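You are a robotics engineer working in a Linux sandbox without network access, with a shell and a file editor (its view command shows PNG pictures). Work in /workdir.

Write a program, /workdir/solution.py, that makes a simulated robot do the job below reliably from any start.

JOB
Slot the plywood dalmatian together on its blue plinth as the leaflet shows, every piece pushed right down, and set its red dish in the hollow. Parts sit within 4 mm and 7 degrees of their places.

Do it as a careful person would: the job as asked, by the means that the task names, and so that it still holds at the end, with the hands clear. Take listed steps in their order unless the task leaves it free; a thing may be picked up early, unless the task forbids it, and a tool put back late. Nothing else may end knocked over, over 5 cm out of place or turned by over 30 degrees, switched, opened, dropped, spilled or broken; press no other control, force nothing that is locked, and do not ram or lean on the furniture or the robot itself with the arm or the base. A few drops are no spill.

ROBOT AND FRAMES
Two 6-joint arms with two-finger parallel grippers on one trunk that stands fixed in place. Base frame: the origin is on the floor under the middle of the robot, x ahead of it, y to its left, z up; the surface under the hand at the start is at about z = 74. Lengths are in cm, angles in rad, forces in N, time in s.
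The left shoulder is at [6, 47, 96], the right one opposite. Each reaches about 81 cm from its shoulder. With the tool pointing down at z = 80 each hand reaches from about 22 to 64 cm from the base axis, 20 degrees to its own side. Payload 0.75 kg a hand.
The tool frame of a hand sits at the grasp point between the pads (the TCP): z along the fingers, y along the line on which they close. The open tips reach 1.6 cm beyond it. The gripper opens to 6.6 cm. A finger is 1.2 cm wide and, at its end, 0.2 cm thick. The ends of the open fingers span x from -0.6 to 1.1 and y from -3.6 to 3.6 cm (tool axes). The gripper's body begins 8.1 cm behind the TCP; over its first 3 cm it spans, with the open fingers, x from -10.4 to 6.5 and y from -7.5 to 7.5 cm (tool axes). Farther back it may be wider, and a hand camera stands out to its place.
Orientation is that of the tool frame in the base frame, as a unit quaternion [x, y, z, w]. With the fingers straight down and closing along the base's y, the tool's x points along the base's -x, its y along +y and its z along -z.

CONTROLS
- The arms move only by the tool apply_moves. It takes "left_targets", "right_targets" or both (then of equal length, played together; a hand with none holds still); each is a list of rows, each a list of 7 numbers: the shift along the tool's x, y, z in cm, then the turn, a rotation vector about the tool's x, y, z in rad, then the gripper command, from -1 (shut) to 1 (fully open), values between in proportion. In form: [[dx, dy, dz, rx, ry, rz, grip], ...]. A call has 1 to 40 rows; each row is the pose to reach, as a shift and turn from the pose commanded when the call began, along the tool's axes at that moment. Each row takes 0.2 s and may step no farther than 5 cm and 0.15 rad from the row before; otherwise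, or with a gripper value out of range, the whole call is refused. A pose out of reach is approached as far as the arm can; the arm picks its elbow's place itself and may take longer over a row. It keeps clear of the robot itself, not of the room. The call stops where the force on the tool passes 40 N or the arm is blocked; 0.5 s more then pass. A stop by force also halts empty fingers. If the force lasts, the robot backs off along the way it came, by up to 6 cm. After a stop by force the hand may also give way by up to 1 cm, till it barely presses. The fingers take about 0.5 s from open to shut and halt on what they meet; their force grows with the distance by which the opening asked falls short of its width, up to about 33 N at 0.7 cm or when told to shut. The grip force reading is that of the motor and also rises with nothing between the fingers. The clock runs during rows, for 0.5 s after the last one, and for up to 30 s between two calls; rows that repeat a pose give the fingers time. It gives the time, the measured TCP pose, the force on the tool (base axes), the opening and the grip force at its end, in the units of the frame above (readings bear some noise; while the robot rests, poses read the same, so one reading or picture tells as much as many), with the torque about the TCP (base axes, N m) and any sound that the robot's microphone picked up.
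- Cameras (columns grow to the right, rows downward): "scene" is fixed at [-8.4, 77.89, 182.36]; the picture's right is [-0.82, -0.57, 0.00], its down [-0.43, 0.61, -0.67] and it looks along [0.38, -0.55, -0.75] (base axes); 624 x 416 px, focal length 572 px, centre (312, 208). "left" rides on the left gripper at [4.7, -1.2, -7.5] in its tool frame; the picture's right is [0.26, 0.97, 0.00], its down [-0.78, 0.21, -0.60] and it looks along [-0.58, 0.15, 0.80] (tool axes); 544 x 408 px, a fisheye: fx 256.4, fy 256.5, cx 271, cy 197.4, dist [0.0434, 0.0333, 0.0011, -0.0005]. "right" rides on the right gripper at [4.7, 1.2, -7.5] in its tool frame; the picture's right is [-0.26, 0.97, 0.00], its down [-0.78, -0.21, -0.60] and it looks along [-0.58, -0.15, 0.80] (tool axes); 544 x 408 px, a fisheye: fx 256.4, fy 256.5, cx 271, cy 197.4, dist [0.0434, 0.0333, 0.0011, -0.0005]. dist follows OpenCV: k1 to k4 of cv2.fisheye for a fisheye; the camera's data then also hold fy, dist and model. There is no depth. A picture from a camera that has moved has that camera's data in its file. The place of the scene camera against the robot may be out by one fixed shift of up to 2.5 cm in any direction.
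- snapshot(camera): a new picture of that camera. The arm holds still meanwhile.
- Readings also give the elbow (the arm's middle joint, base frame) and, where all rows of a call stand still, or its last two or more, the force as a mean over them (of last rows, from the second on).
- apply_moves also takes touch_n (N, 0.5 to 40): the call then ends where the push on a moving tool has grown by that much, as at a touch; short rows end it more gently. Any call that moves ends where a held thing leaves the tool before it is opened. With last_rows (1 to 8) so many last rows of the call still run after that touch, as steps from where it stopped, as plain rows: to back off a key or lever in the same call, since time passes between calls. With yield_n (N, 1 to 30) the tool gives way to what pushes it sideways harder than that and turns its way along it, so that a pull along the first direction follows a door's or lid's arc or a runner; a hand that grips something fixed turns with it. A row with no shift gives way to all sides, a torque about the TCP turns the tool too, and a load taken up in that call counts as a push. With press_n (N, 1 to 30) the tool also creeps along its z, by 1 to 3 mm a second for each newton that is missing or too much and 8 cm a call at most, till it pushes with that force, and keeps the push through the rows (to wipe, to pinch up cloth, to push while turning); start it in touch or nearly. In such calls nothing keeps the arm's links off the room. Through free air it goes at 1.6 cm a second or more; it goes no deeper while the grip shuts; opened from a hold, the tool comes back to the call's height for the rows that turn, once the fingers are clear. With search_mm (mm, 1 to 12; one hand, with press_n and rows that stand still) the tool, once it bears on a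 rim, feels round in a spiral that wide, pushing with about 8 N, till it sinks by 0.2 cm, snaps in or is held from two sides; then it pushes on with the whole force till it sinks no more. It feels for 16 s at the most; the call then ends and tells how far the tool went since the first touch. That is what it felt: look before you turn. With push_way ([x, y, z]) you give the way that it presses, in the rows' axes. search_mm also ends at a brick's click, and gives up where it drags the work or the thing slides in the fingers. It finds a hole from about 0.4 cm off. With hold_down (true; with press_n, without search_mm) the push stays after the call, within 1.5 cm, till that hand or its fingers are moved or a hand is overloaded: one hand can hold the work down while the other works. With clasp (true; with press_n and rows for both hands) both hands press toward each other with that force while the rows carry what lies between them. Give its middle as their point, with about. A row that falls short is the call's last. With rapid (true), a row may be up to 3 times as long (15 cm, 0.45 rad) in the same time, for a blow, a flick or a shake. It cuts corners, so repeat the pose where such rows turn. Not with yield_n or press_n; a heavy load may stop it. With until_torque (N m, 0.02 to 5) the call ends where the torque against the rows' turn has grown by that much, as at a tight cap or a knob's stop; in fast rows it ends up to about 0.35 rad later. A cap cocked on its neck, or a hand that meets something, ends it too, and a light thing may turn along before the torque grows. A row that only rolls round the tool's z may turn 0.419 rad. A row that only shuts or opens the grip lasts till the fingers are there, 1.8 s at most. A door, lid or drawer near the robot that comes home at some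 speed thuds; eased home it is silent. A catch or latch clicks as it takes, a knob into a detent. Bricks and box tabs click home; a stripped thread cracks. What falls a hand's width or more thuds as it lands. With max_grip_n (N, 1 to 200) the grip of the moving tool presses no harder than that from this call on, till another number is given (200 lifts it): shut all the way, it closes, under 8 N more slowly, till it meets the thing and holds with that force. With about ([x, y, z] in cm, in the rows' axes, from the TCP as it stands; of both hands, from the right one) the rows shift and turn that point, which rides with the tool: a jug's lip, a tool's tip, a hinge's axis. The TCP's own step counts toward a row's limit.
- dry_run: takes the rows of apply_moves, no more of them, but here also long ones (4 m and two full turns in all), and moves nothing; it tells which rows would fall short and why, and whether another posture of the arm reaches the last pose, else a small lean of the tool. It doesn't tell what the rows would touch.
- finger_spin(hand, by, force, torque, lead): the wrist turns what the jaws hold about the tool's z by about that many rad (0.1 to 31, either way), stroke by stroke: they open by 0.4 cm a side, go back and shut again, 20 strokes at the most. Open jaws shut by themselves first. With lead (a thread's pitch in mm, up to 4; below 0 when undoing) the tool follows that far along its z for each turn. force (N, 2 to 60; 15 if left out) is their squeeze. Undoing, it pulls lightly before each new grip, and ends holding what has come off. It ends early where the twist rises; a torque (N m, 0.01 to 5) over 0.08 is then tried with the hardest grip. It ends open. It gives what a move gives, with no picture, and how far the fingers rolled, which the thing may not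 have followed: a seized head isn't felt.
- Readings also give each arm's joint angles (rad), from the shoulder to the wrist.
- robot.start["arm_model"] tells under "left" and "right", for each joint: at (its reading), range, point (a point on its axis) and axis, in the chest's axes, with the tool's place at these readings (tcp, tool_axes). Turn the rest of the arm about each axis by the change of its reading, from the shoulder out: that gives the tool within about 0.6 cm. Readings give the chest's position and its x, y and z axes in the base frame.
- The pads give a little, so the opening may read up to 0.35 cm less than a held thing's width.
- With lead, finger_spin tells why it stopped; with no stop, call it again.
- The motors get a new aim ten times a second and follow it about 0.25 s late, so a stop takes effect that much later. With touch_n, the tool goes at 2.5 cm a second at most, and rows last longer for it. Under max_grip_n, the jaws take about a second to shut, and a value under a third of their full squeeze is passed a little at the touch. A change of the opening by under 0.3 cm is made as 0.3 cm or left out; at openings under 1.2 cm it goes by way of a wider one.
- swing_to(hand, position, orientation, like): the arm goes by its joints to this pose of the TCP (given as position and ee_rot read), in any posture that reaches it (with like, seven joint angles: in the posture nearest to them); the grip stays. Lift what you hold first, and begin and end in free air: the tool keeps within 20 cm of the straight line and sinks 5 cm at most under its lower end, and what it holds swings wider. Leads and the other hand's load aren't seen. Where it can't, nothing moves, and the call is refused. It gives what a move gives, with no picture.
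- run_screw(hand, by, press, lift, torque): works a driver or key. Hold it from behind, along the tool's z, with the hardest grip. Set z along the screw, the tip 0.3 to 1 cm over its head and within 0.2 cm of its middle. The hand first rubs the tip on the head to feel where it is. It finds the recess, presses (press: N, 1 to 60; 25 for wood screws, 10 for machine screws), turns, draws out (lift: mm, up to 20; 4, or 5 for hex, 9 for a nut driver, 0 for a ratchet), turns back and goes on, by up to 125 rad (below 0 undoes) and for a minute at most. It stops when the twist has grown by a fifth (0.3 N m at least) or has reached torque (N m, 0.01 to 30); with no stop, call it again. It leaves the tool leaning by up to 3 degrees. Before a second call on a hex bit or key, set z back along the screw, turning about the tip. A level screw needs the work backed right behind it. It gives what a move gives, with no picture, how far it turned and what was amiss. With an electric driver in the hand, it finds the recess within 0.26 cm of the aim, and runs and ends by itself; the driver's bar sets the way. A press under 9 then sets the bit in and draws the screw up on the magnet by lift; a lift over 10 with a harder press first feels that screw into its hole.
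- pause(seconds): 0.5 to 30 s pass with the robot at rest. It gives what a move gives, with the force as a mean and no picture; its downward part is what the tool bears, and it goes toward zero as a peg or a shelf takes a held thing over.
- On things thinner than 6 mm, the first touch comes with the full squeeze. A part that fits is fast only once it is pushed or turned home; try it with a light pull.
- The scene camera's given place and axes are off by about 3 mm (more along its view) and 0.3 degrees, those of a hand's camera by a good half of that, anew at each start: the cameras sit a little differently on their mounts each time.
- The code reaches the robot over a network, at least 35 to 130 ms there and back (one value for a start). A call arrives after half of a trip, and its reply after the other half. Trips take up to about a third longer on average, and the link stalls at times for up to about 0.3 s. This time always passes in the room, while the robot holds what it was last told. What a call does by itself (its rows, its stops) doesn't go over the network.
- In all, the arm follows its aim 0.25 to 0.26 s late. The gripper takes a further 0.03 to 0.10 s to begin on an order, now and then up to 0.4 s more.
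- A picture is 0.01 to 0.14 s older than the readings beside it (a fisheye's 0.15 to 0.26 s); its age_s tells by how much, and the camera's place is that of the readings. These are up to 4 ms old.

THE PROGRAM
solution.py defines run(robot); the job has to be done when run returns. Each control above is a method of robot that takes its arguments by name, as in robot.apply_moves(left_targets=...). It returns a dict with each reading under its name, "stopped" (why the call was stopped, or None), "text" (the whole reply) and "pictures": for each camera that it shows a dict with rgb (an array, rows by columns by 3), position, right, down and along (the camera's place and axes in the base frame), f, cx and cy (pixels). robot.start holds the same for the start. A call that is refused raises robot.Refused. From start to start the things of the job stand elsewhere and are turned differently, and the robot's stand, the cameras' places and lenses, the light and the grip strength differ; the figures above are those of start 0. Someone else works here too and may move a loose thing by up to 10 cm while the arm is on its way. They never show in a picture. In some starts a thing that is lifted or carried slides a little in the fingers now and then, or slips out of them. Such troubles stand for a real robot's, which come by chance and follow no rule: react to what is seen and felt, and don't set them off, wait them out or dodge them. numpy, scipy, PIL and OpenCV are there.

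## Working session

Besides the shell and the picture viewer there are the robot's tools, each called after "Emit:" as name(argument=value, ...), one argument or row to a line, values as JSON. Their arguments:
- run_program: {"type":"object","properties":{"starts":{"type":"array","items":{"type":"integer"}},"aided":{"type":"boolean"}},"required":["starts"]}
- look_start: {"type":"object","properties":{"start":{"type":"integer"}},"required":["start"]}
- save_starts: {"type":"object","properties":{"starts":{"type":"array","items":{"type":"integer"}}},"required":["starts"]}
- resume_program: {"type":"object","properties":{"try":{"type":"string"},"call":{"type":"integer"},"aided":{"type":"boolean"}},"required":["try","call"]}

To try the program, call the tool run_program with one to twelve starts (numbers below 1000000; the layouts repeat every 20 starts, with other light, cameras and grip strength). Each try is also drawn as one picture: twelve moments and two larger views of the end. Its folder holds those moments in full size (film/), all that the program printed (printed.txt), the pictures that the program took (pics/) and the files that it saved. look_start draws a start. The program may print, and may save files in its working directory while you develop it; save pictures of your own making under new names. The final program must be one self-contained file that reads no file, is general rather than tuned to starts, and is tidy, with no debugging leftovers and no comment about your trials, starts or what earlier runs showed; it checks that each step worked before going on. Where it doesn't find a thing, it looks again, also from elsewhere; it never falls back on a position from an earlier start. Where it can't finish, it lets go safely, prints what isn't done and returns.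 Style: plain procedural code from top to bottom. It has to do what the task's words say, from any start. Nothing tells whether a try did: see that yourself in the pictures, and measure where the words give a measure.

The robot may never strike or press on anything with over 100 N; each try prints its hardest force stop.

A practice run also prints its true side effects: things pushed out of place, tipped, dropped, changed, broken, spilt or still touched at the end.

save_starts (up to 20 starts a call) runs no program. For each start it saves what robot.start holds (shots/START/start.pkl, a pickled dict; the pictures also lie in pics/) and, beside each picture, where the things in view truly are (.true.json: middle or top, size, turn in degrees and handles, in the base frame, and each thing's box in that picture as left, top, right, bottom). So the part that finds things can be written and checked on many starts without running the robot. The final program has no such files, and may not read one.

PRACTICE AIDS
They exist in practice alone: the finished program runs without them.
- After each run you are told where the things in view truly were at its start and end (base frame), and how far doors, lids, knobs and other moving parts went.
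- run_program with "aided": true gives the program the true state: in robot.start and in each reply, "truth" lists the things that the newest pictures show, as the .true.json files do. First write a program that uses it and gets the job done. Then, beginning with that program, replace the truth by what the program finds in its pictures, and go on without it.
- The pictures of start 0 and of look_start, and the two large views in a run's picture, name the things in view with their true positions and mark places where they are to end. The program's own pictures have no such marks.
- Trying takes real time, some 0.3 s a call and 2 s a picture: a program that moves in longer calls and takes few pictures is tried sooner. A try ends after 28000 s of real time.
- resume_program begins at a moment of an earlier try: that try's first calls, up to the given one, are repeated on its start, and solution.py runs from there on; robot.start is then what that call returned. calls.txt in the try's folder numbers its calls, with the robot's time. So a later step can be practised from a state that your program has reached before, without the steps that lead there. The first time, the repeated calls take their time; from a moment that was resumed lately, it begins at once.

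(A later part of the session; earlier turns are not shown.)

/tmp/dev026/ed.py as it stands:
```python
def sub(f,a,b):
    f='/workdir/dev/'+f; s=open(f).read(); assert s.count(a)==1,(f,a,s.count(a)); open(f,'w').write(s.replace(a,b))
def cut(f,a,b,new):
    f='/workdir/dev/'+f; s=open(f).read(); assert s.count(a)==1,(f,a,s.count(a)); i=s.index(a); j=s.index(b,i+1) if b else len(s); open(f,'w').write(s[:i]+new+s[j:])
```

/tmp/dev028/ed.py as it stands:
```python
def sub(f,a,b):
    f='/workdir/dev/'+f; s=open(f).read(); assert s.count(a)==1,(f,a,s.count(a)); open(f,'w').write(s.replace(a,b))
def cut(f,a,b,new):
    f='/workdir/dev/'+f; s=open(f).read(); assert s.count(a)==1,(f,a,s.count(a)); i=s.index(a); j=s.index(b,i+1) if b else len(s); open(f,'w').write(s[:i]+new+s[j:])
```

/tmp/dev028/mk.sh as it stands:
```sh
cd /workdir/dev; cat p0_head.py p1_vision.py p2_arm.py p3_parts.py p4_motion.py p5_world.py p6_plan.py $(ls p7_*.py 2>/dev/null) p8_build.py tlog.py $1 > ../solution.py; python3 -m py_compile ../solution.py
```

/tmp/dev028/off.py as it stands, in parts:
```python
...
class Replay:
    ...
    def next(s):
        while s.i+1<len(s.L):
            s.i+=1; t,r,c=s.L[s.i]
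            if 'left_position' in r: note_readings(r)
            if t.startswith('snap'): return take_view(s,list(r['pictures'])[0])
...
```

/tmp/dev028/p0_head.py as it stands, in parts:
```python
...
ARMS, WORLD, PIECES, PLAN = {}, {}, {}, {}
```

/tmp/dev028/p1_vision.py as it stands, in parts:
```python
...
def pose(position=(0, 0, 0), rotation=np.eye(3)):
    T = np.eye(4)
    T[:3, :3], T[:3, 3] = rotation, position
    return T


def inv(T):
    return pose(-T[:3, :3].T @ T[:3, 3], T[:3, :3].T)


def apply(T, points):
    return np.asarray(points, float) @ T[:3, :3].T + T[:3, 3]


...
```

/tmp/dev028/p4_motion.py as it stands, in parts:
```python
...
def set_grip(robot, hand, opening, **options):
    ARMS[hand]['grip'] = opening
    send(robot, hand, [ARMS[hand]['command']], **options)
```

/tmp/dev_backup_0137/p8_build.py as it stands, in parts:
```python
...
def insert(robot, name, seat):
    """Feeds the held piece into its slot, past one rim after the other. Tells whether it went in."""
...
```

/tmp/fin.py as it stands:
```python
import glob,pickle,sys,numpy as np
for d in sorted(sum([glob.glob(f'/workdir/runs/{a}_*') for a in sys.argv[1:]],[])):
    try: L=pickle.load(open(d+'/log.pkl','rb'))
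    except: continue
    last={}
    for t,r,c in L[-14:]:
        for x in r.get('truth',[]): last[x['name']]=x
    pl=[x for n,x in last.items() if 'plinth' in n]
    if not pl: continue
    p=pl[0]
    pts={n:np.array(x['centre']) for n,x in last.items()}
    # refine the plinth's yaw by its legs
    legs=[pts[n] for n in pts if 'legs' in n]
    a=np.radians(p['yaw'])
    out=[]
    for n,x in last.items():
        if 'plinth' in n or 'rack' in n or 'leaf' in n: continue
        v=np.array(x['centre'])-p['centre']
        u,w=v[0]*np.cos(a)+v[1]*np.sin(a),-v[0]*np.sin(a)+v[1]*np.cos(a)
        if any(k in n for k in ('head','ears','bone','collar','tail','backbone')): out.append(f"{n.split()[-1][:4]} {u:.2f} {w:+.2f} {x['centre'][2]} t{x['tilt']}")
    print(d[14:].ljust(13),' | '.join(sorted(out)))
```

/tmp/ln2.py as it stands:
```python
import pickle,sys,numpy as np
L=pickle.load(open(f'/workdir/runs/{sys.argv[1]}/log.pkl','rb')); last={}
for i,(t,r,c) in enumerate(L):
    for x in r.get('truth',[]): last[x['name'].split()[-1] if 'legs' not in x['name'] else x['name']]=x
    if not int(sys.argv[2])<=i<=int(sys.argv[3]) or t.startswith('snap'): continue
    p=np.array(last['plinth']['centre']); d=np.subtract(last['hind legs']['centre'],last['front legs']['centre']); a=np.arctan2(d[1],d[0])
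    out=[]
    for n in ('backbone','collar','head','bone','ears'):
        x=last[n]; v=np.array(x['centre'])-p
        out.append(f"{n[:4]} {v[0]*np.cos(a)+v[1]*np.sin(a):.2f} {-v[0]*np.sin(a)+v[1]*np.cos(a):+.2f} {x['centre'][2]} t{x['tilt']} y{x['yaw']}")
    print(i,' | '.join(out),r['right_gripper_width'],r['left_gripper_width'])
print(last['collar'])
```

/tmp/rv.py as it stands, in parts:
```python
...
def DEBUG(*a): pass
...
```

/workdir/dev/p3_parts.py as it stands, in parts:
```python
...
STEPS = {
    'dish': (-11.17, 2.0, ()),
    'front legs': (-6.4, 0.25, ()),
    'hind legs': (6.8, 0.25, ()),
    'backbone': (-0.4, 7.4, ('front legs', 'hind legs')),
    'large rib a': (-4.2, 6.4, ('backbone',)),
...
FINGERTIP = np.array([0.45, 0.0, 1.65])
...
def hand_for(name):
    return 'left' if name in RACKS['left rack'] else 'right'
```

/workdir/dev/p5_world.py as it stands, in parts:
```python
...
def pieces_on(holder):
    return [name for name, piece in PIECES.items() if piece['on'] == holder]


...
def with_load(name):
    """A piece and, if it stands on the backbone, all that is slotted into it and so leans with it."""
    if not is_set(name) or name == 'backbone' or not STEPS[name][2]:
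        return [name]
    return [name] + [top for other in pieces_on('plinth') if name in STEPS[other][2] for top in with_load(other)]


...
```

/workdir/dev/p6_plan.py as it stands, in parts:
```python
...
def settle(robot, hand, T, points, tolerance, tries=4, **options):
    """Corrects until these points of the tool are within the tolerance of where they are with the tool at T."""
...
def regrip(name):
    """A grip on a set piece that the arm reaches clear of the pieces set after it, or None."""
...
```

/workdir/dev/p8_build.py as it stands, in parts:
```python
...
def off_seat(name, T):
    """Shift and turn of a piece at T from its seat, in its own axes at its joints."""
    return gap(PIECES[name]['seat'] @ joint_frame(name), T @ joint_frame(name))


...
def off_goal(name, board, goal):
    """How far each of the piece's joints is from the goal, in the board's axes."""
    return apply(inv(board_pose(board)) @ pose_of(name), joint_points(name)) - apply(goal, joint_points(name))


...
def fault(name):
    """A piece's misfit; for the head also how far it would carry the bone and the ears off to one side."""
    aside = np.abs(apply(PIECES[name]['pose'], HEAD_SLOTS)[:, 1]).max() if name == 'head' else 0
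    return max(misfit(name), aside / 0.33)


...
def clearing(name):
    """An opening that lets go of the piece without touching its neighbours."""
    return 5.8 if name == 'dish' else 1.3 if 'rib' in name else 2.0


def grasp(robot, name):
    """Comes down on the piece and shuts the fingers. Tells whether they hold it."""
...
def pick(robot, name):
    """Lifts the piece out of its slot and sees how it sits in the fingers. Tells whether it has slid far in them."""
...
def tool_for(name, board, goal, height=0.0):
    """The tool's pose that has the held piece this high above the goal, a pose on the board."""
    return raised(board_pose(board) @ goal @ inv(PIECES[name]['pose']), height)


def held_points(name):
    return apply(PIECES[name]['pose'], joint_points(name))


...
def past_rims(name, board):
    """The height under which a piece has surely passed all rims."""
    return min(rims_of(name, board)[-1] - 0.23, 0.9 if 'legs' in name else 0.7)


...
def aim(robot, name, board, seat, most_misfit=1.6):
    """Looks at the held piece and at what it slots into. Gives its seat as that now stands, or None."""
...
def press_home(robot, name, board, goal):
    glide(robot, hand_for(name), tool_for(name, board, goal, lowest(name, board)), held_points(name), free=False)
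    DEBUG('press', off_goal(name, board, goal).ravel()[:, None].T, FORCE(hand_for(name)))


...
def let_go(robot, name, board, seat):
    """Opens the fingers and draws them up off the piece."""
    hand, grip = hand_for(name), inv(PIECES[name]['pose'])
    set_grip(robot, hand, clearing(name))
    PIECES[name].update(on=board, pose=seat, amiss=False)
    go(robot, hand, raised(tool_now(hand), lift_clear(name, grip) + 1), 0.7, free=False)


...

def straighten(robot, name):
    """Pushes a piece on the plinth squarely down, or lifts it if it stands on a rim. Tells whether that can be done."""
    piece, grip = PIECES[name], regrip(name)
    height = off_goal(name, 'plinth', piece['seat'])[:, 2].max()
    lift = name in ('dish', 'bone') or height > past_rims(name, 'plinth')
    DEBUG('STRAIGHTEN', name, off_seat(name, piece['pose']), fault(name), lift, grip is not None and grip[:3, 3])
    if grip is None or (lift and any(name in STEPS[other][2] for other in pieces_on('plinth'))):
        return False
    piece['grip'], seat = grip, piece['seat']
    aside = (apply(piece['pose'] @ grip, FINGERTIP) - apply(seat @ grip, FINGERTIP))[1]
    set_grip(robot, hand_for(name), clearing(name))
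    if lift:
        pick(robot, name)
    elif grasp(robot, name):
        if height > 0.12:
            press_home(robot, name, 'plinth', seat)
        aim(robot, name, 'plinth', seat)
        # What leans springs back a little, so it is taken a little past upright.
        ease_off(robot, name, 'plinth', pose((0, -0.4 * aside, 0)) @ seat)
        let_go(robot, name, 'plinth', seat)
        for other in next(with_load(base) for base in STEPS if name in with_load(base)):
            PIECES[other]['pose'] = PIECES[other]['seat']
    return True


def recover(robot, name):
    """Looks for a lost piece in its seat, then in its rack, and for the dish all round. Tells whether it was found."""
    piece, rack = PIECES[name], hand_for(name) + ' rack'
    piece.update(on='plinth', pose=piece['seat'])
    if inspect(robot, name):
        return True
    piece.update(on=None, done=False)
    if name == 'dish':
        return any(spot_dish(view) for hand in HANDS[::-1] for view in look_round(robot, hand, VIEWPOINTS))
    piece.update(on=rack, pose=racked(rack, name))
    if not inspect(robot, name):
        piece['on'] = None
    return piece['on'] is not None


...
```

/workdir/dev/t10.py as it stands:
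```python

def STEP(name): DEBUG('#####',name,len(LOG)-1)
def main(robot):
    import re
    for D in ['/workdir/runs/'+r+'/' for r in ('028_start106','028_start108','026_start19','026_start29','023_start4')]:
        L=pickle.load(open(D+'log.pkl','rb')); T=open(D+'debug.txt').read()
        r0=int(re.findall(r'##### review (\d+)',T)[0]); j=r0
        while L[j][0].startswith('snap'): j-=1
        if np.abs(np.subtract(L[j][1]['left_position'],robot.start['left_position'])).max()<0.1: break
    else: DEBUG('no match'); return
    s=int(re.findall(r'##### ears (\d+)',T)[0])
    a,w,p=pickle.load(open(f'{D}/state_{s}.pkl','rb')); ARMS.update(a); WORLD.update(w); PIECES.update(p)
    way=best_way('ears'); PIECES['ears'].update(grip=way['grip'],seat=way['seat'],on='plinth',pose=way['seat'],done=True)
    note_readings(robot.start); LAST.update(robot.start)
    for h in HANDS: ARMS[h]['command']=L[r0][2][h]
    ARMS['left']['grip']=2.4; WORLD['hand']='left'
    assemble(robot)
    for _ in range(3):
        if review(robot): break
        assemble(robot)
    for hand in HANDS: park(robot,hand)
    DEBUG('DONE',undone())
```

```bash
cd /workdir; for d in runs/03[34]*; do echo $d; grep -v "^review" $d/debug.txt | cut -c1-150 | head -40; python3 /tmp/ln2.py ${d#runs/} 10 40; done
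```

```text
runs/033_start29
##### review 0
  AMISS head #2 0.96 [ 0.07  0.01  0.16  2.81  1.24 -0.5 ]
  AMISS head #4 0.96 [ 0.07  0.01  0.15  2.87  0.9  -0.5 ]
  AMISS head #7 0.96 [ 0.08  0.    0.13  2.07  1.05 -0.38]
##### head 9
  AMISS head #11 0.88 [ 0.17  0.    0.24  2.9   0.45 -1.45]
   refit bone 0.42 1 0.81 [ 0.28  0.11  0.04 -0.39 -0.37  0.08]
  AMISS bone #11 0.81 [ 0.39  0.   -0.12 -1.54 -1.5  -0.76]
placed #11 [762/921] 0.88 [ 0.17 -0.27  0.24  2.9   0.45 -1.45]
STRAIGHTEN head [ 0.17  0.    0.24  2.9   0.45 -1.45] 1.29 False [3.19 6.09 0.  ]
at grip [0.03 0.05 0.13 0.1  0.26 0.21]
  held #16 [47/52] 0.10 0.81 [-0.14  0.16 -0.03  0.24 -0.05  0.92]
  dog #16 [398/448] [[ 0.06 -0.17 -0.  ]] [[ 0.11 -0.29  0.12]] [0.94]
relaxed [[-0.02  0.09  0.47]] [-4.9, -8.3, -2.0]
##### head 20
placed #21 [268/295] 0.93 [-0.07  0.08 -0.08 -0.46  0.22 -1.08]
##### review 21
DONE []
10 back -0.40 -0.03 86.0 t0 y-4.0 | coll -8.82 -0.07 89.2 t3 y-94.0 | head -10.71 -0.32 92.5 t3 y-4.0 | bone -12.91 -0.38 93.5 t3 y-95.0 | ears -9.10 -0.39 94.2 t3 y-94.0 2.41 2.41
12 back -0.40 -0.03 86.0 t0 y-4.0 | coll -8.82 -0.07 89.2 t3 y-94.0 | head -10.71 -0.32 92.5 t3 y-4.0 | bone -12.91 -0.38 93.5 t3 y-95.0 | ears -9.10 -0.39 94.2 t3 y-94.0 2.02 2.41
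13 back -0.40 -0.03 86.0 t0 y-4.0 | coll -8.82 -0.07 89.2 t3 y-94.0 | head -10.71 -0.32 92.5 t3 y-4.0 | bone -12.91 -0.38 93.5 t3 y-95.0 | ears -9.10 -0.39 94.2 t3 y-94.0 2.02 2.41
14 back -0.40 -0.03 86.0 t0 y-4.0 | coll -8.82 -0.07 89.2 t3 y-94.0 | head -10.71 -0.32 92.5 t3 y-4.0 | bone -12.91 -0.38 93.5 t3 y-95.0 | ears -9.10 -0.39 94.2 t3 y-94.0 2.02 2.41
15 back -0.50 -0.04 86.0 t2 y-4.0 | coll -8.90 -0.27 89.1 t5 y-94.0 | head -10.79 -0.52 92.5 t4 y-4.0 | bone -13.09 -0.59 93.5 t3 y-93.0 | ears -9.18 -0.60 94.2 t4 y-94.0 0.31 2.41
17 back -0.61 +0.05 86.0 t0 y-4.0 | coll -9.02 -0.08 89.2 t3 y-94.0 | head -10.92 -0.13 92.8 t1 y-4.0 | bone -13.23 -0.10 93.8 t1 y-93.0 | ears -9.42 -0.11 94.6 t1 y-94.0 0.31 2.41
18 back -0.51 +0.06 86.0 t0 y-4.0 | coll -8.93 +0.02 89.2 t3 y-94.0 | head -10.94 +0.07 92.8 t1 y-4.0 | bone -13.25 +0.09 93.8 t1 y-93.0 | ears -9.33 +0.09 94.6 t1 y-94.0 0.31 2.41
19 back -0.41 +0.07 86.0 t0 y-4.0 | coll -8.83 +0.03 89.2 t2 y-94.0 | head -10.84 +0.08 92.5 t0 y-4.0 | bone -13.15 +0.10 93.5 t0 y-93.0 | ears -9.23 +0.10 94.2 t0 y-94.0 2.02 2.41
20 back -0.41 +0.07 86.0 t0 y-4.0 | coll -8.83 +0.03 89.2 t2 y-94.0 | head -10.84 +0.08 92.5 t0 y-4.0 | bone -13.15 +0.10 93.5 t0 y-93.0 | ears -9.23 +0.10 94.2 t0 y-94.0 2.02 2.41
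22 back -0.41 +0.07 86.0 t0 y-4.0 | coll -8.83 +0.03 89.2 t2 y-94.0 | head -10.84 +0.08 92.5 t0 y-4.0 | bone -13.15 +0.10 93.5 t0 y-93.0 | ears -9.23 +0.10 94.2 t0 y-94.0 2.41 2.41
23 back -0.41 +0.07 86.0 t0 y-4.0 | coll -8.83 +0.03 89.2 t2 y-94.0 | head -10.84 +0.08 92.5 t0 y-4.0 | bone -13.15 +0.10 93.5 t0 y-93.0 | ears -9.23 +0.10 94.2 t0 y-94.0 2.41 2.41
25 back -0.41 +0.07 86.0 t0 y-4.0 | coll -8.83 +0.03 89.2 t2 y-94.0 | head -10.84 +0.08 92.5 t0 y-4.0 | bone -13.15 +0.10 93.5 t0 y-93.0 | ears -9.23 +0.10 94.2 t0 y-94.0 2.41 2.41
27 back -0.41 +0.07 86.0 t0 y-4.0 | coll -8.83 +0.03 89.2 t2 y-94.0 | head -10.84 +0.08 92.5 t0 y-4.0 | bone -13.15 +0.10 93.5 t0 y-93.0 | ears -9.23 +0.10 94.2 t0 y-94.0 2.41 2.41
28 back -0.41 +0.07 86.0 t0 y-4.0 | coll -8.83 +0.03 89.2 t2 y-94.0 | head -10.84 +0.08 92.5 t0 y-4.0 | bone -13.15 +0.10 93.5 t0 y-93.0 | ears -9.23 +0.10 94.2 t0 y-94.0 2.41 2.41
30 back -0.41 +0.07 86.0 t0 y-4.0 | coll -8.83 +0.03 89.2 t2 y-94.0 | head -10.84 +0.08 92.5 t0 y-4.0 | bone -13.15 +0.10 93.5 t0 y-93.0 | ears -9.23 +0.10 94.2 t0 y-94.0 2.41 2.41
32 back -0.41 +0.07 86.0 t0 y-4.0 | coll -8.83 +0.03 89.2 t2 y-94.0 | head -10.84 +0.08 92.5 t0 y-4.0 | bone -13.15 +0.10 93.5 t0 y-93.0 | ears -9.23 +0.10 94.2 t0 y-94.0 2.41 2.41
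{'name': 'red collar', 'centre': [24.4, -0.1, 89.2], 'size': [4.6, 0.4, 5.1], 'yaw': -94.0, 'tilt': 2, 'foot_top_z': [86.6, 91.7]}
runs/034_start19
##### review 0
  AMISS head #4 0.87 [ 0.01  0.02  0.15  2.5   1.35 -0.15]
  AMISS bone #4 0.64 [ 0.39  0.02 -0.03 -0.09  1.33 -1.71]
  AMISS head #7 0.98 [-0.03  0.01  0.18  2.68  1.5  -0.01]
  AMISS bone #7 0.83 [ 0.42  0.    0.02 -0.13  0.81 -1.58]
  AMISS head #9 0.92 [ 0.01  0.    0.17  2.75  1.33 -0.11]
##### head 9
  AMISS head #11 0.93 [-0.05  0.    0.2   4.06  1.22 -0.21]
  AMISS bone #11 0.84 [ 0.41  0.    0.05 -0.36  0.94 -1.75]
  AMISS ears #11 0.94 [-0.34 -0.   -0.02 -0.04  1.02  1.51]
placed #11 [935/1008] 0.93 [-0.05 -0.11  0.2   4.06  1.22 -0.21]
STRAIGHTEN head [-0.05  0.    0.2   4.06  1.22 -0.21] 1.52 False [3.19 6.09 0.  ]
at grip [ 0.15  0.02  0.16  0.62  0.71 -0.44]
  held #16 [54/59] 0 0.92 [ 0.01 -0.01  0.02  0.05  0.07  0.2 ]
  dog #16 [401/463] [[-0.02 -0.17 -0.01]] [[ 0.11 -0.3   0.02]] [0.87]
relaxed [[ 0.02 -0.    0.28]] [3.7, 3.2, -0.5]
##### head 20
placed #21 [229/275] 0.88 [-0.1   0.05  0.08  1.64 -0.39 -0.71]
##### review 21
  AMISS bone #25 0.89 [ 0.33  0.06  0.06 -0.84  0.72 -1.77]
  AMISS ears #25 0.95 [-0.32  0.02 -0.04  1.   -0.5   1.71]
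  AMISS head #27 0.86 [-0.07  0.02  0.16  2.75  0.65  0.04]
  AMISS bone #27 0.50 [ 0.4   0.02  0.09 -0.46  0.35 -2.17]
  AMISS ears #27 0.92 [-0.43  0.01 -0.09  0.5  -1.4   2.15]
  AMISS head #30 0.95 [-0.09  0.    0.18  2.85  1.1   0.27]
  AMISS bone #30 0.93 [ 0.42  0.    0.12 -0.2   0.44 -1.81]
  AMISS ears #30 0.99 [-0.42  0.   -0.14 -0.07 -1.11  1.78]
  AMISS head #32 0.95 [-0.06  0.    0.18  2.89  0.49 -0.06]
  AMISS ears #32 0.89 [-0.41  0.   -0.05  0.21 -1.19  1.52]
##### head 32
  AMISS head #34 0.91 [-0.14  0.28  0.15  3.5   0.49 -2.47]
  AMISS ears #34 0.90 [-0.32  0.14  0.03  2.26 -0.86  1.28]
placed #34 [305/348] 0.91 [-0.14  0.28  0.15  3.5   0.49 -2.47]
STRAIGHTEN head [-0.14  0.28  0.15  3.5   0.49 -2.47] 1.14 False [-0.09  5.89  0.  ]
at grip [-0.07  0.03 -0.3  -0.05 -0.01  0.19]
press [[0.04 0.18 0.35]] [-3.5, -7.5, 6.0]
  held #40 [67/84] 0.10 0.70 [-0.17 -0.33 -0.03 -0.03 -0.25  2.76]
   refit collar 0.31 1 0.52 [ 0.01  0.07 -0.02 -0.04  1.05 -0.18]
   refit collar 0.31 3 0.84 [ 0.08 -0.15 -0.38  1.55  0.72 -1.29]
   refit bone 0.32 1 0.45 [-0.07 -0.23 -0.09  0.14 -1.17 -0.61]
10 back -0.39 +0.07 85.9 t1 y10.0 | coll -8.83 -0.03 89.0 t4 y-80.0 | head -10.70 -0.32 92.3 t4 y11.0 | bone -13.05 -0.43 93.3 t4 y-79.0 | ears -9.21 -0.47 94.0 t4 y101.0 2.4 2.4
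12 back -0.39 +0.07 85.9 t1 y10.0 | coll -8.83 -0.03 89.0 t4 y-80.0 | head -10.70 -0.32 92.3 t4 y11.0 | bone -13.05 -0.43 93.3 t4 y-79.0 | ears -9.21 -0.47 94.0 t4 y101.0 2.0 2.4
13 back -0.39 +0.07 85.9 t1 y10.0 | coll -8.83 -0.03 89.0 t4 y-80.0 | head -10.70 -0.32 92.3 t4 y11.0 | bone -13.05 -0.43 93.3 t4 y-79.0 | ears -9.21 -0.47 94.0 t4 y101.0 2.0 2.4
14 back -0.39 +0.07 85.9 t1 y10.0 | coll -8.83 -0.03 89.0 t4 y-80.0 | head -10.70 -0.32 92.3 t4 y11.0 | bone -13.05 -0.43 93.3 t4 y-79.0 | ears -9.21 -0.47 94.0 t4 y101.0 2.0 2.4
15 back -0.51 -0.01 85.9 t2 y10.0 | coll -8.88 -0.26 89.0 t6 y-80.0 | head -10.77 -0.63 92.3 t5 y11.0 | bone -13.05 -0.84 93.3 t5 y-78.0 | ears -9.28 -0.80 94.0 t6 y99.0 0.32 2.4
17 back -0.49 +0.08 85.9 t0 y10.0 | coll -8.93 -0.01 89.0 t2 y-80.0 | head -10.88 -0.19 92.8 t2 y10.0 | bone -13.22 -0.20 93.9 t2 y-80.0 | ears -9.37 -0.24 94.6 t2 y98.0 0.32 2.4
18 back -0.49 +0.08 85.9 t0 y10.0 | coll -8.93 -0.01 89.0 t4 y-80.0 | head -10.88 -0.19 92.6 t2 y10.0 | bone -13.23 -0.30 93.6 t2 y-80.0 | ears -9.37 -0.24 94.3 t2 y98.0 0.32 2.4
19 back -0.49 +0.08 85.9 t1 y10.0 | coll -8.94 -0.11 89.0 t4 y-80.0 | head -10.90 -0.29 92.3 t4 y10.0 | bone -13.15 -0.41 93.3 t4 y-80.0 | ears -9.31 -0.45 94.0 t4 y98.0 2.0 2.4
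20 back -0.49 +0.08 85.9 t1 y10.0 | coll -8.94 -0.11 89.0 t4 y-80.0 | head -10.90 -0.29 92.3 t4 y10.0 | bone -13.15 -0.41 93.3 t4 y-80.0 | ears -9.31 -0.45 94.0 t4 y98.0 2.0 2.4
22 back -0.49 +0.08 85.9 t1 y10.0 | coll -8.94 -0.11 89.0 t4 y-80.0 | head -10.90 -0.29 92.3 t4 y10.0 | bone -13.15 -0.41 93.3 t4 y-80.0 | ears -9.31 -0.45 94.0 t4 y98.0 2.4 2.4
23 back -0.49 +0.08 85.9 t1 y10.0 | coll -8.94 -0.11 89.0 t4 y-80.0 | head -10.90 -0.29 92.3 t4 y10.0 | bone -13.15 -0.41 93.3 t4 y-80.0 | ears -9.31 -0.45 94.0 t4 y98.0 2.4 2.4
24 back -0.49 +0.08 85.9 t1 y10.0 | coll -8.94 -0.11 89.0 t4 y-80.0 | head -10.90 -0.29 92.3 t4 y10.0 | bone -13.15 -0.41 93.3 t4 y-80.0 | ears -9.31 -0.45 94.0 t4 y98.0 2.4 2.4
26 back -0.49 +0.08 85.9 t1 y10.0 | coll -8.94 -0.11 89.0 t4 y-80.0 | head -10.90 -0.29 92.3 t4 y10.0 | bone -13.15 -0.41 93.3 t4 y-80.0 | ears -9.31 -0.45 94.0 t4 y98.0 2.4 2.4
28 back -0.49 +0.08 85.9 t1 y10.0 | coll -8.94 -0.11 89.0 t4 y-80.0 | head -10.90 -0.29 92.3 t4 y10.0 | bone -13.15 -0.41 93.3 t4 y-80.0 | ears -9.31 -0.45 94.0 t4 y98.0 2.4 2.4
29 back -0.49 +0.08 85.9 t1 y10.0 | coll -8.94 -0.11 89.0 t4 y-80.0 | head -10.90 -0.29 92.3 t4 y10.0 | bone -13.15 -0.41 93.3 t4 y-80.0 | ears -9.31 -0.45 94.0 t4 y98.0 2.4 2.4
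31 back -0.49 +0.08 85.9 t1 y10.0 | coll -8.94 -0.11 89.0 t4 y-80.0 | head -10.90 -0.29 92.3 t4 y10.0 | bone -13.15 -0.41 93.3 t4 y-80.0 | ears -9.31 -0.45 94.0 t4 y98.0 2.4 2.4
33 back -0.49 +0.08 85.9 t1 y10.0 | coll -8.94 -0.11 89.0 t4 y-80.0 | head -10.90 -0.29 92.3 t4 y10.0 | bone -13.15 -0.41 93.3 t4 y-80.0 | ears -9.31 -0.45 94.0 t4 y98.0 2.4 2.4
35 back -0.49 +0.08 85.9 t1 y10.0 | coll -8.94 -0.11 89.0 t4 y-80.0 | head -10.90 -0.29 92.3 t4 y10.0 | bone -13.15 -0.41 93.3 t4 y-80.0 | ears -9.31 -0.45 94.0 t4 y98.0 2.0 2.4
36 back -0.49 +0.08 85.9 t1 y10.0 | coll -8.94 -0.11 89.0 t4 y-80.0 | head -10.90 -0.29 92.3 t4 y10.0 | bone -13.15 -0.41 93.3 t4 y-80.0 | ears -9.31 -0.45 94.0 t4 y98.0 2.0 2.4
37 back -0.49 +0.08 85.9 t1 y10.0 | coll -8.94 -0.11 89.0 t4 y-80.0 | head -10.90 -0.29 92.3 t4 y10.0 | bone -13.15 -0.41 93.3 t4 y-80.0 | ears -9.31 -0.45 94.0 t4 y98.0 2.0 2.4
38 back -0.39 +0.07 85.9 t2 y9.0 | coll -8.81 +0.07 88.9 t3 y-81.0 | head -10.87 -0.09 92.2 t3 y9.0 | bone -13.10 -0.12 93.2 t2 y-83.0 | ears -9.37 -0.24 94.0 t2 y99.0 0.32 2.4
39 back -0.10 +0.02 86.0 t2 y8.0 | coll -8.58 +0.10 88.9 t3 y-82.0 | head -10.70 +0.12 92.2 t3 y10.0 | bone -13.04 +0.07 93.1 t3 y-82.0 | ears -9.29 +0.10 94.0 t3 y99.0 0.32 2.4
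{'name': 'red collar', 'centre': [31.7, -2.9, 89.0], 'size': [4.6, 0.4, 5.1], 'yaw': -81.0, 'tilt': 1, 'foot_top_z': [86.4, 91.6]}
```

```bash
cd /workdir; grep -v "^review" runs/034_start19/debug.txt | cut -c1-150 | tail -n +40; python3 /tmp/ln2.py 034_start19 39 70 | uniq -f1; python3 /tmp/fin.py 033 034
```

```text
   refit bone 0.32 1 0.45 [-0.07 -0.23 -0.09  0.14 -1.17 -0.61]
   refit bone 0.32 3 0.59 [-0.08 -0.23 -0.13  1.67 -1.56 -0.26]
  AMISS bone #40 0.32 121.30
  dog #40 [279/484] [[ 0.2  -0.17 -0.14]] [[ 0.07 -0.09  0.21]] [0.84]
relaxed [[-0.08 -0.01  0.22]] [-3.0, -7.1, -0.8]
##### head 43
placed #44 [741/841] 0.84 [-0.06  0.02 -0.12 -1.71  0.59 -0.2 ]
##### review 44
  AMISS ears #49 0.90 [ 0.37  0.    0.01  0.2  -0.51 -1.8 ]
  AMISS ears #52 0.91 [ 0.35  0.01  0.01  0.22 -0.05 -1.49]
  AMISS head #54 0.94 [ 0.    0.01 -0.17 -2.46  0.17 -0.12]
  AMISS ears #54 0.90 [ 0.38  0.    0.02  0.1   0.12 -1.39]
##### head 54
  AMISS head #56 0.83 [-0.1   0.03 -0.17 -2.64  0.06  0.08]
  AMISS ears #56 0.96 [ 0.3   0.01 -0.09 -0.24  0.19 -1.04]
placed #56 [676/772] 0.83 [-0.1   0.03 -0.17 -2.64  0.06  0.08]
STRAIGHTEN head [-0.1   0.03 -0.17 -2.64  0.06  0.08] 1.03 False [0.06 5.9  0.  ]
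at grip [-0.1   0.01 -0.32 -0.47 -0.33  0.42]
  held #60 [62/71] 0.04 0.84 [ 0.39  0.02 -0.   -0.11 -0.06  3.42]
  dog #60 [363/472] [[-0.07  0.09 -0.  ]] [[0.12 0.2  0.16]] [0.89]
relaxed [[0.05 0.01 0.2 ]] [2.2, 5.2, 2.1]
##### head 63
placed #64 [696/783] 0.80 [ 0.01 -0.04 -0.04  0.45  0.74 -0.39]
DONE []
39 back -0.10 +0.02 86.0 t2 y8.0 | coll -8.58 +0.10 88.9 t3 y-82.0 | head -10.70 +0.12 92.2 t3 y10.0 | bone -13.04 +0.07 93.1 t3 y-82.0 | ears -9.29 +0.10 94.0 t3 y99.0 0.32 2.4
41 back -0.41 -0.03 85.9 t1 y8.0 | coll -8.86 +0.32 89.0 t4 y-82.0 | head -10.77 +0.42 92.3 t2 y10.0 | bone -13.10 +0.39 93.3 t2 y-82.0 | ears -9.34 +0.50 94.0 t2 y99.0 0.32 2.4
42 back -0.39 +0.06 85.9 t0 y9.0 | coll -8.88 +0.22 89.0 t3 y-81.0 | head -10.77 +0.42 92.3 t3 y10.0 | bone -13.10 +0.39 93.3 t3 y-82.0 | ears -9.24 +0.48 94.1 t3 y99.0 2.0 2.4
45 back -0.39 +0.06 85.9 t0 y9.0 | coll -8.88 +0.22 89.0 t3 y-81.0 | head -10.77 +0.42 92.3 t3 y10.0 | bone -13.10 +0.39 93.3 t3 y-82.0 | ears -9.24 +0.48 94.1 t3 y99.0 2.4 2.4
57 back -0.39 +0.06 85.9 t0 y9.0 | coll -8.88 +0.22 89.0 t3 y-81.0 | head -10.77 +0.42 92.3 t3 y10.0 | bone -13.10 +0.39 93.3 t3 y-82.0 | ears -9.24 +0.48 94.1 t3 y99.0 2.0 2.4
59 back -0.39 +0.06 85.9 t2 y9.0 | coll -8.88 +0.22 89.0 t3 y-81.0 | head -10.77 +0.42 92.3 t3 y9.0 | bone -13.07 +0.59 93.3 t4 y-81.0 | ears -9.23 +0.58 94.0 t3 y99.0 0.32 2.4
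61 back -0.61 -0.00 85.9 t1 y9.0 | coll -9.01 +0.04 89.0 t1 y-81.0 | head -10.82 +0.13 92.4 t3 y10.0 | bone -13.04 +0.18 93.5 t3 y-80.0 | ears -9.19 +0.17 94.1 t3 y100.0 0.32 2.4
62 back -0.39 +0.06 85.9 t0 y9.0 | coll -8.80 +0.10 89.0 t1 y-81.0 | head -10.72 +0.11 92.3 t0 y10.0 | bone -12.96 +0.07 93.3 t0 y-80.0 | ears -9.19 +0.17 94.1 t0 y100.0 2.04 2.4
65 back -0.39 +0.06 85.9 t0 y9.0 | coll -8.80 +0.10 89.0 t1 y-81.0 | head -10.72 +0.11 92.3 t0 y10.0 | bone -12.96 +0.07 93.3 t0 y-80.0 | ears -9.19 +0.17 94.1 t0 y100.0 2.44 2.4
{'name': 'red collar', 'centre': [31.7, -2.9, 89.0], 'size': [4.6, 0.4, 5.1], 'yaw': -81.0, 'tilt': 1, 'foot_top_z': [86.4, 91.6]}
033_start29   back -0.41 +0.06 86.0 t0 | bone -13.15 -0.05 93.5 t0 | coll -8.83 -0.07 89.2 t2 | ears -9.23 -0.00 94.2 t0 | head -10.84 -0.04 92.5 t0 | tail 9.43 +0.12 89.1 t0
034_start19   back -0.40 +0.06 85.9 t0 | bone -12.96 +0.03 93.3 t0 | coll -8.80 +0.08 89.0 t1 | ears -9.19 +0.14 94.1 t0 | head -10.72 +0.08 92.3 t0 | tail 9.42 +0.03 89.1 t0
```

```bash
cd /workdir; python3 - <<'EOF'
import sys; sys.path.insert(0,'/workdir/dev')
from ed import *
cut('p8_build.py','''def straighten(robot, name):''','''def recover(''','''def set_upright(robot, name, press):
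    """Pinches a set piece and brings it, with what it carries, squarely to its seat."""
    hand, piece, seat = hand_for(name), PIECES[name], PIECES[name]['seat']
    stack, load = next(with_load(base) for base in STEPS if name in with_load(base)), with_load(name)[1:]
    aside = (apply(piece['pose'] @ piece['grip'], FINGERTIP) - apply(seat @ piece['grip'], FINGERTIP))[1]
    if not grasp(robot, name):
        return
    for other in load:
        PIECES[other].update(on=hand, pose=piece['pose'] @ inv(seat) @ PIECES[other]['seat'])
    if press:
        press_home(robot, name, 'plinth', seat)
    for _ in range(2):
        aim(robot, name, 'plinth', seat)
        # What leans springs back a little, so it is taken a little past upright.
        T = tool_for(name, 'plinth', pose((0, -0.3 * aside, 0)) @ seat, 0.1)
        settle(robot, hand, T, held_points(name), 0.08, free=False)
        DEBUG('upright', off_goal(name, 'plinth', seat).ravel()[:, None].T, aside)
    for other in set(stack) - {name}:
        PIECES[other].update(on='plinth', pose=PIECES[other]['seat'])
    let_go(robot, name, 'plinth', seat)


def straighten(robot, name):
    """Pushes a piece on the plinth squarely down, or lifts it if it stands on a rim. Tells whether that can be done."""
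    piece, grip = PIECES[name], regrip(name)
    height = off_goal(name, 'plinth', piece['seat'])[:, 2].max()
    lift = name in ('dish', 'bone') or height > past_rims(name, 'plinth')
    DEBUG('STRAIGHTEN', name, off_seat(name, piece['pose']), fault(name), lift, grip is not None and grip[:3, 3])
    if grip is None or (lift and any(name in STEPS[other][2] for other in pieces_on('plinth'))):
        return False
    piece['grip'] = grip
    set_grip(robot, hand_for(name), clearing(name))
    if lift:
        pick(robot, name)
    else:
        set_upright(robot, name, height > 0.12)
    return True


''')
EOF
sh dev/mk.sh t10.py
```

```text
(no output)
```

Emit:
resume_program(
  try="026_start19",
  call=639,
  aided=true,
)

```text
start 19: the program ran to its end; ended at 1410 s after 35 calls; force stops 0; side effects: none; picture: runs/035_start19/film.png
truly, at the start (base frame, cm): blue dog plinth middle [43.6, 10.0, 75.4], turned -62.0 degrees; hind legs middle [56.8, 48.7, 80.7], turned -90.0 degrees; front legs middle [56.8, 40.5, 80.7], turned -90.0 degrees; rump middle [56.8, 33.3, 77.9], turned -90.0 degrees; large rib middle [49.3, 48.6, 78.2], turned -90.0 degrees; small rib middle [49.3, 40.7, 77.4], turned -90.0 degrees; large rib middle [49.3, 33.4, 78.2], turned -90.0 degrees; black ears middle [41.8, 48.7, 77.3], turned -90.0 degrees; large rib middle [41.8, 40.4, 78.2], turned -90.0 degrees; small rib middle [41.8, 33.3, 77.4], turned -90.0 degrees; backbone middle [57.7, -20.3, 78.4], turned -89.0 degrees; dog head middle [50.1, -14.2, 78.5], turned -89.0 degrees; dog tail middle [50.2, -22.6, 78.5], turned -89.0 degrees; red collar middle [50.4, -28.9, 77.7], turned -89.0 degrees; plywood bone middle [42.6, -14.4, 76.7], turned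 -89.0 degrees; toy dog dish middle [43.7, -25.6, 76.4], turned -89.0 degrees
truly, at the end (base frame, cm): blue dog plinth middle [40.4, -1.6, 75.3], turned 9.0 degrees; hind legs middle [47.1, -0.4, 81.1], turned 100.0 degrees; front legs middle [34.1, -2.6, 81.0], turned -81.0 degrees; rump middle [49.2, -0.1, 85.3], turned -81.0 degrees; large rib middle [36.2, -2.2, 84.7], turned 99.0 degrees; small rib middle [42.7, -1.2, 85.1], turned 99.0 degrees; large rib middle [38.4, -1.9, 84.7], turned 99.0 degrees; black ears middle [31.2, -3.2, 94.1], turned 96.0 degrees; large rib middle [40.5, -1.5, 84.7], turned 99.0 degrees; small rib middle [44.9, -0.8, 85.1], turned 99.0 degrees; backbone middle [40.0, -1.6, 85.9], turned 9.0 degrees; dog head middle [29.7, -3.4, 92.3], turned 10.0 degrees; dog tail middle [49.7, -0.1, 89.1], turned 9.0 degrees; red collar middle [31.6, -3.0, 89.0], turned -81.0 degrees; plywood bone middle [27.5, -3.8, 93.3], turned -80.0 degrees; toy dog dish middle [30.0, -6.6, 77.2], turned 38.0 degrees
```

Emit:
resume_program(
  try="028_start108",
  call=543,
  aided=true,
)

```text
start 108: the program ran to its end; ended at 1058 s after 34 calls; force stops 0; side effects: none; picture: runs/036_start108/film.png
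truly, at the start (base frame, cm): blue dog plinth middle [39.1, 9.7, 75.4], turned 81.0 degrees; hind legs middle [46.8, 48.7, 80.7], turned -90.0 degrees; front legs middle [46.8, 40.5, 80.7], turned -90.0 degrees; rump middle [46.8, 33.3, 77.9], turned -90.0 degrees; large rib middle [39.3, 48.6, 78.2], turned -90.0 degrees; small rib middle [39.3, 40.7, 77.4], turned -90.0 degrees; large rib middle [39.3, 33.4, 78.2], turned -90.0 degrees; black ears middle [31.8, 48.7, 77.3], turned -90.0 degrees; large rib middle [31.8, 40.4, 78.2], turned -90.0 degrees; small rib middle [31.8, 33.3, 77.4], turned -90.0 degrees; backbone middle [49.8, -22.0, 78.4], turned -95.0 degrees; dog head middle [42.8, -15.2, 78.5], turned -95.0 degrees; dog tail middle [42.1, -23.6, 78.5], turned -95.0 degrees; red collar middle [41.6, -29.8, 77.7], turned -95.0 degrees; plywood bone middle [35.3, -14.6, 76.7], turned -95.0 degrees; toy dog dish middle [35.3, -25.9, 76.4], turned -95.0 degrees
truly, at the end (base frame, cm): blue dog plinth middle [27.4, 2.4, 75.4], turned 73.0 degrees; hind legs middle [29.3, 8.9, 81.1], turned 163.0 degrees; front legs middle [25.5, -3.7, 81.1], turned 163.0 degrees; rump middle [29.9, 11.1, 85.3], turned -17.0 degrees; large rib middle [26.1, -1.6, 84.8], turned 163.0 degrees; small rib middle [28.0, 4.7, 85.2], turned 164.0 degrees; large rib middle [26.8, 0.5, 84.8], turned 164.0 degrees; black ears middle [24.7, -6.4, 94.2], turned 163.0 degrees; large rib middle [27.4, 2.6, 84.8], turned 163.0 degrees; small rib middle [28.7, 6.9, 85.2], turned 164.0 degrees; backbone middle [27.2, 2.0, 86.0], turned 73.0 degrees; dog head middle [24.2, -7.9, 92.5], turned 73.0 degrees; dog tail middle [30.0, 11.6, 89.1], turned 72.0 degrees; red collar middle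 [24.8, -6.0, 89.1], turned 163.0 degrees; plywood bone middle [23.6, -10.1, 93.5], turned 163.0 degrees; toy dog dish middle [27.3, -9.2, 77.4], turned -124.0 degrees
```

```bash
cd /workdir; for d in runs/03[56]*; do echo $d; grep -v "^review\|AMISS" $d/debug.txt | cut -c1-130 | head -30; python3 /tmp/ln2.py ${d#runs/} 10 70 | uniq -f1 | cut -c1-190; done
```

```text
runs/035_start19
##### review 0
##### head 9
placed #11 [944/1006] 0.93 [-0.01 -0.06  0.19  4.16  1.36 -0.2 ]
STRAIGHTEN head [-0.01  0.    0.19  4.16  1.36 -0.2 ] 1.54 False [3.19 6.09 0.  ]
at grip [-0.09  0.09 -0.07  0.47  0.6  -0.64]
  held #16 [52/62] 0 0.84 [-0.01  0.01  0.03  0.05  0.04  0.04]
  dog #16 [389/461] [[ 0.01 -0.15 -0.02]] [[ 0.12 -0.31  0.04]] [0.75]
upright [[-0.07  0.07  0.08]] -0.39
  held #18 [49/65] 0.04 0.71 [ 0.06 -0.04  0.03  0.09  0.1   1.01]
  dog #18 [405/484] [[-0.04 -0.07 -0.  ]] [[ 0.11 -0.16  0.05]] [0.84]
upright [[-0.01  0.06  0.06]] -0.39
##### head 22
placed #23 [252/294] 0.94 [-0.08  0.1   0.01 -0.5  -0.4  -0.89]
##### review 23
DONE []
10 back -0.39 +0.07 85.9 t1 y10.0 | coll -8.83 -0.03 89.0 t4 y-80.0 | head -10.70 -0.32 92.3 t4 y11.0 | bone -13.05 -0.43 93.3 t4 y-79.0 | ears -9.21 -0.47 94.0 t4 y101.0 2.4 2.4
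12 back -0.39 +0.07 85.9 t1 y10.0 | coll -8.83 -0.03 89.0 t4 y-80.0 | head -10.70 -0.32 92.3 t4 y11.0 | bone -13.05 -0.43 93.3 t4 y-79.0 | ears -9.21 -0.47 94.0 t4 y101.0 2.0 2.4
15 back -0.49 +0.08 86.0 t2 y10.0 | coll -8.86 -0.22 88.9 t7 y-80.0 | head -10.77 -0.71 92.2 t6 y12.0 | bone -13.14 -0.92 93.2 t7 y-78.0 | ears -9.27 -0.86 93.9 t6 y98.0 0.32 2.4
17 back -0.61 +0.00 85.9 t1 y9.0 | coll -9.03 +0.01 89.0 t4 y-81.0 | head -10.98 -0.17 92.2 t2 y10.0 | bone -13.33 -0.28 93.3 t1 y-80.0 | ears -9.47 -0.22 94.0 t2 y97.0 0.32 2.4
19 back -0.71 +0.01 85.9 t1 y9.0 | coll -9.12 -0.06 89.0 t2 y-81.0 | head -11.05 -0.05 92.3 t1 y9.0 | bone -13.38 -0.08 93.3 t1 y-81.0 | ears -9.63 -0.08 94.0 t1 y96.0 0.32 2.4
20 back -0.71 +0.01 85.9 t1 y9.0 | coll -9.11 +0.04 89.0 t2 y-81.0 | head -11.15 -0.04 92.3 t0 y9.0 | bone -13.38 -0.08 93.3 t0 y-81.0 | ears -9.63 -0.08 94.0 t0 y96.0 0.32 2.4
21 back -0.39 +0.07 85.9 t0 y9.0 | coll -8.91 +0.09 89.0 t1 y-81.0 | head -10.85 +0.01 92.3 t0 y10.0 | bone -13.09 -0.02 93.3 t0 y-80.0 | ears -9.34 -0.04 94.1 t0 y96.0 2.0 2.4
24 back -0.39 +0.07 85.9 t0 y9.0 | coll -8.91 +0.09 89.0 t1 y-81.0 | head -10.85 +0.01 92.3 t0 y10.0 | bone -13.09 -0.02 93.3 t0 y-80.0 | ears -9.34 -0.04 94.1 t0 y96.0 2.4 2.4
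{'name': 'red collar', 'centre': [31.6, -3.0, 89.0], 'size': [4.6, 0.4, 5.1], 'yaw': -81.0, 'tilt': 1, 'foot_top_z': [86.4, 91.6]}
runs/036_start108
##### review 0
##### head 9
placed #11 [765/930] 0.86 [ 0.09  0.08  0.19  3.7   0.68 -0.25]
STRAIGHTEN head [ 0.09  0.08  0.19  3.7   0.68 -0.25] 1.30 False [-0.09  5.89  0.  ]
at grip [-0.04 -0.02  0.15 -0.04  0.07  0.05]
  held #16 [58/72] 0 0.81 [ 0.01 -0.01 -0.    0.13 -0.02  0.28]
  dog #16 [279/348] [[ 0.12 -0.12  0.  ]] [[ 0.16 -0.16  0.01]] [0.81]
upright [[0.03 0.02 0.19]] -0.39
  held #18 [58/77] 0.02 0.74 [ 0.03 -0.01 -0.01  0.15  0.03  0.36]
   refit collar 0.58 1 0.63 [ 0.02 -0.02  0.01  0.04  0.06 -0.25]
   refit collar 0.58 3 0.65 [ 0.02 -0.05  0.09 -0.6  -0.09  0.  ]
  dog #18 [215/300] [[ 0.05 -0.05 -0.01]] [[ 0.09 -0.04  0.21]] [0.58]
upright [[0.04 0.11 0.22]] -0.39
##### head 22
placed #23 [608/771] 0.79 [ 0.07  0.   -0.03  0.34 -0.6  -0.48]
##### review 23
   refit bone 0.42 1 0.79 [-0.07 -0.07 -0.05  0.72  0.31 -0.22]
DONE []
10 back -0.44 +0.08 86.0 t0 y73.0 | coll -8.74 -0.13 89.2 t4 y164.0 | head -10.67 -0.29 92.5 t4 y74.0 | bone -12.92 -0.45 93.5 t4 y164.0 | ears -9.06 -0.43 94.2 t4 y165.0 2.41 2.41
12 back -0.44 +0.08 86.0 t0 y73.0 | coll -8.74 -0.13 89.2 t4 y164.0 | head -10.67 -0.29 92.5 t4 y74.0 | bone -12.92 -0.45 93.5 t4 y164.0 | ears -9.06 -0.43 94.2 t4 y165.0 2.01 2.41
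15 back -0.44 +0.08 86.0 t1 y73.0 | coll -8.74 -0.11 89.1 t4 y164.0 | head -10.64 -0.37 92.5 t4 y74.0 | bone -12.89 -0.52 93.5 t3 y164.0 | ears -9.13 -0.54 94.2 t4 y164.0 0.34 2.41
17 back -0.44 +0.08 86.0 t0 y73.0 | coll -8.86 -0.06 89.1 t1 y163.0 | head -10.73 -0.10 92.6 t1 y73.0 | bone -13.04 -0.07 93.7 t1 y163.0 | ears -9.18 -0.05 94.4 t1 y163.0 0.34 2.41
19 back -0.44 +0.08 86.0 t0 y73.0 | coll -8.89 +0.03 89.1 t1 y163.0 | head -10.76 -0.01 92.6 t1 y73.0 | bone -13.06 +0.03 93.7 t1 y163.0 | ears -9.27 -0.08 94.4 t1 y163.0 0.34 2.41
20 back -0.44 +0.08 86.0 t0 y73.0 | coll -8.89 +0.03 89.2 t1 y163.0 | head -10.79 +0.09 92.6 t1 y73.0 | bone -13.09 +0.12 93.7 t1 y163.0 | ears -9.20 +0.04 94.4 t1 y163.0 0.34 2.41
21 back -0.44 +0.08 86.0 t0 y73.0 | coll -8.79 +0.06 89.1 t1 y163.0 | head -10.79 +0.09 92.5 t0 y73.0 | bone -13.06 +0.03 93.5 t0 y163.0 | ears -9.20 +0.04 94.2 t0 y163.0 2.04 2.41
24 back -0.44 +0.08 86.0 t0 y73.0 | coll -8.79 +0.06 89.1 t1 y163.0 | head -10.79 +0.09 92.5 t0 y73.0 | bone -13.06 +0.03 93.5 t0 y163.0 | ears -9.20 +0.04 94.2 t0 y163.0 2.45 2.41
{'name': 'red collar', 'centre': [24.8, -6.0, 89.1], 'size': [4.6, 0.4, 5.1], 'yaw': 163.0, 'tilt': 1, 'foot_top_z': [86.6, 91.7]}
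```

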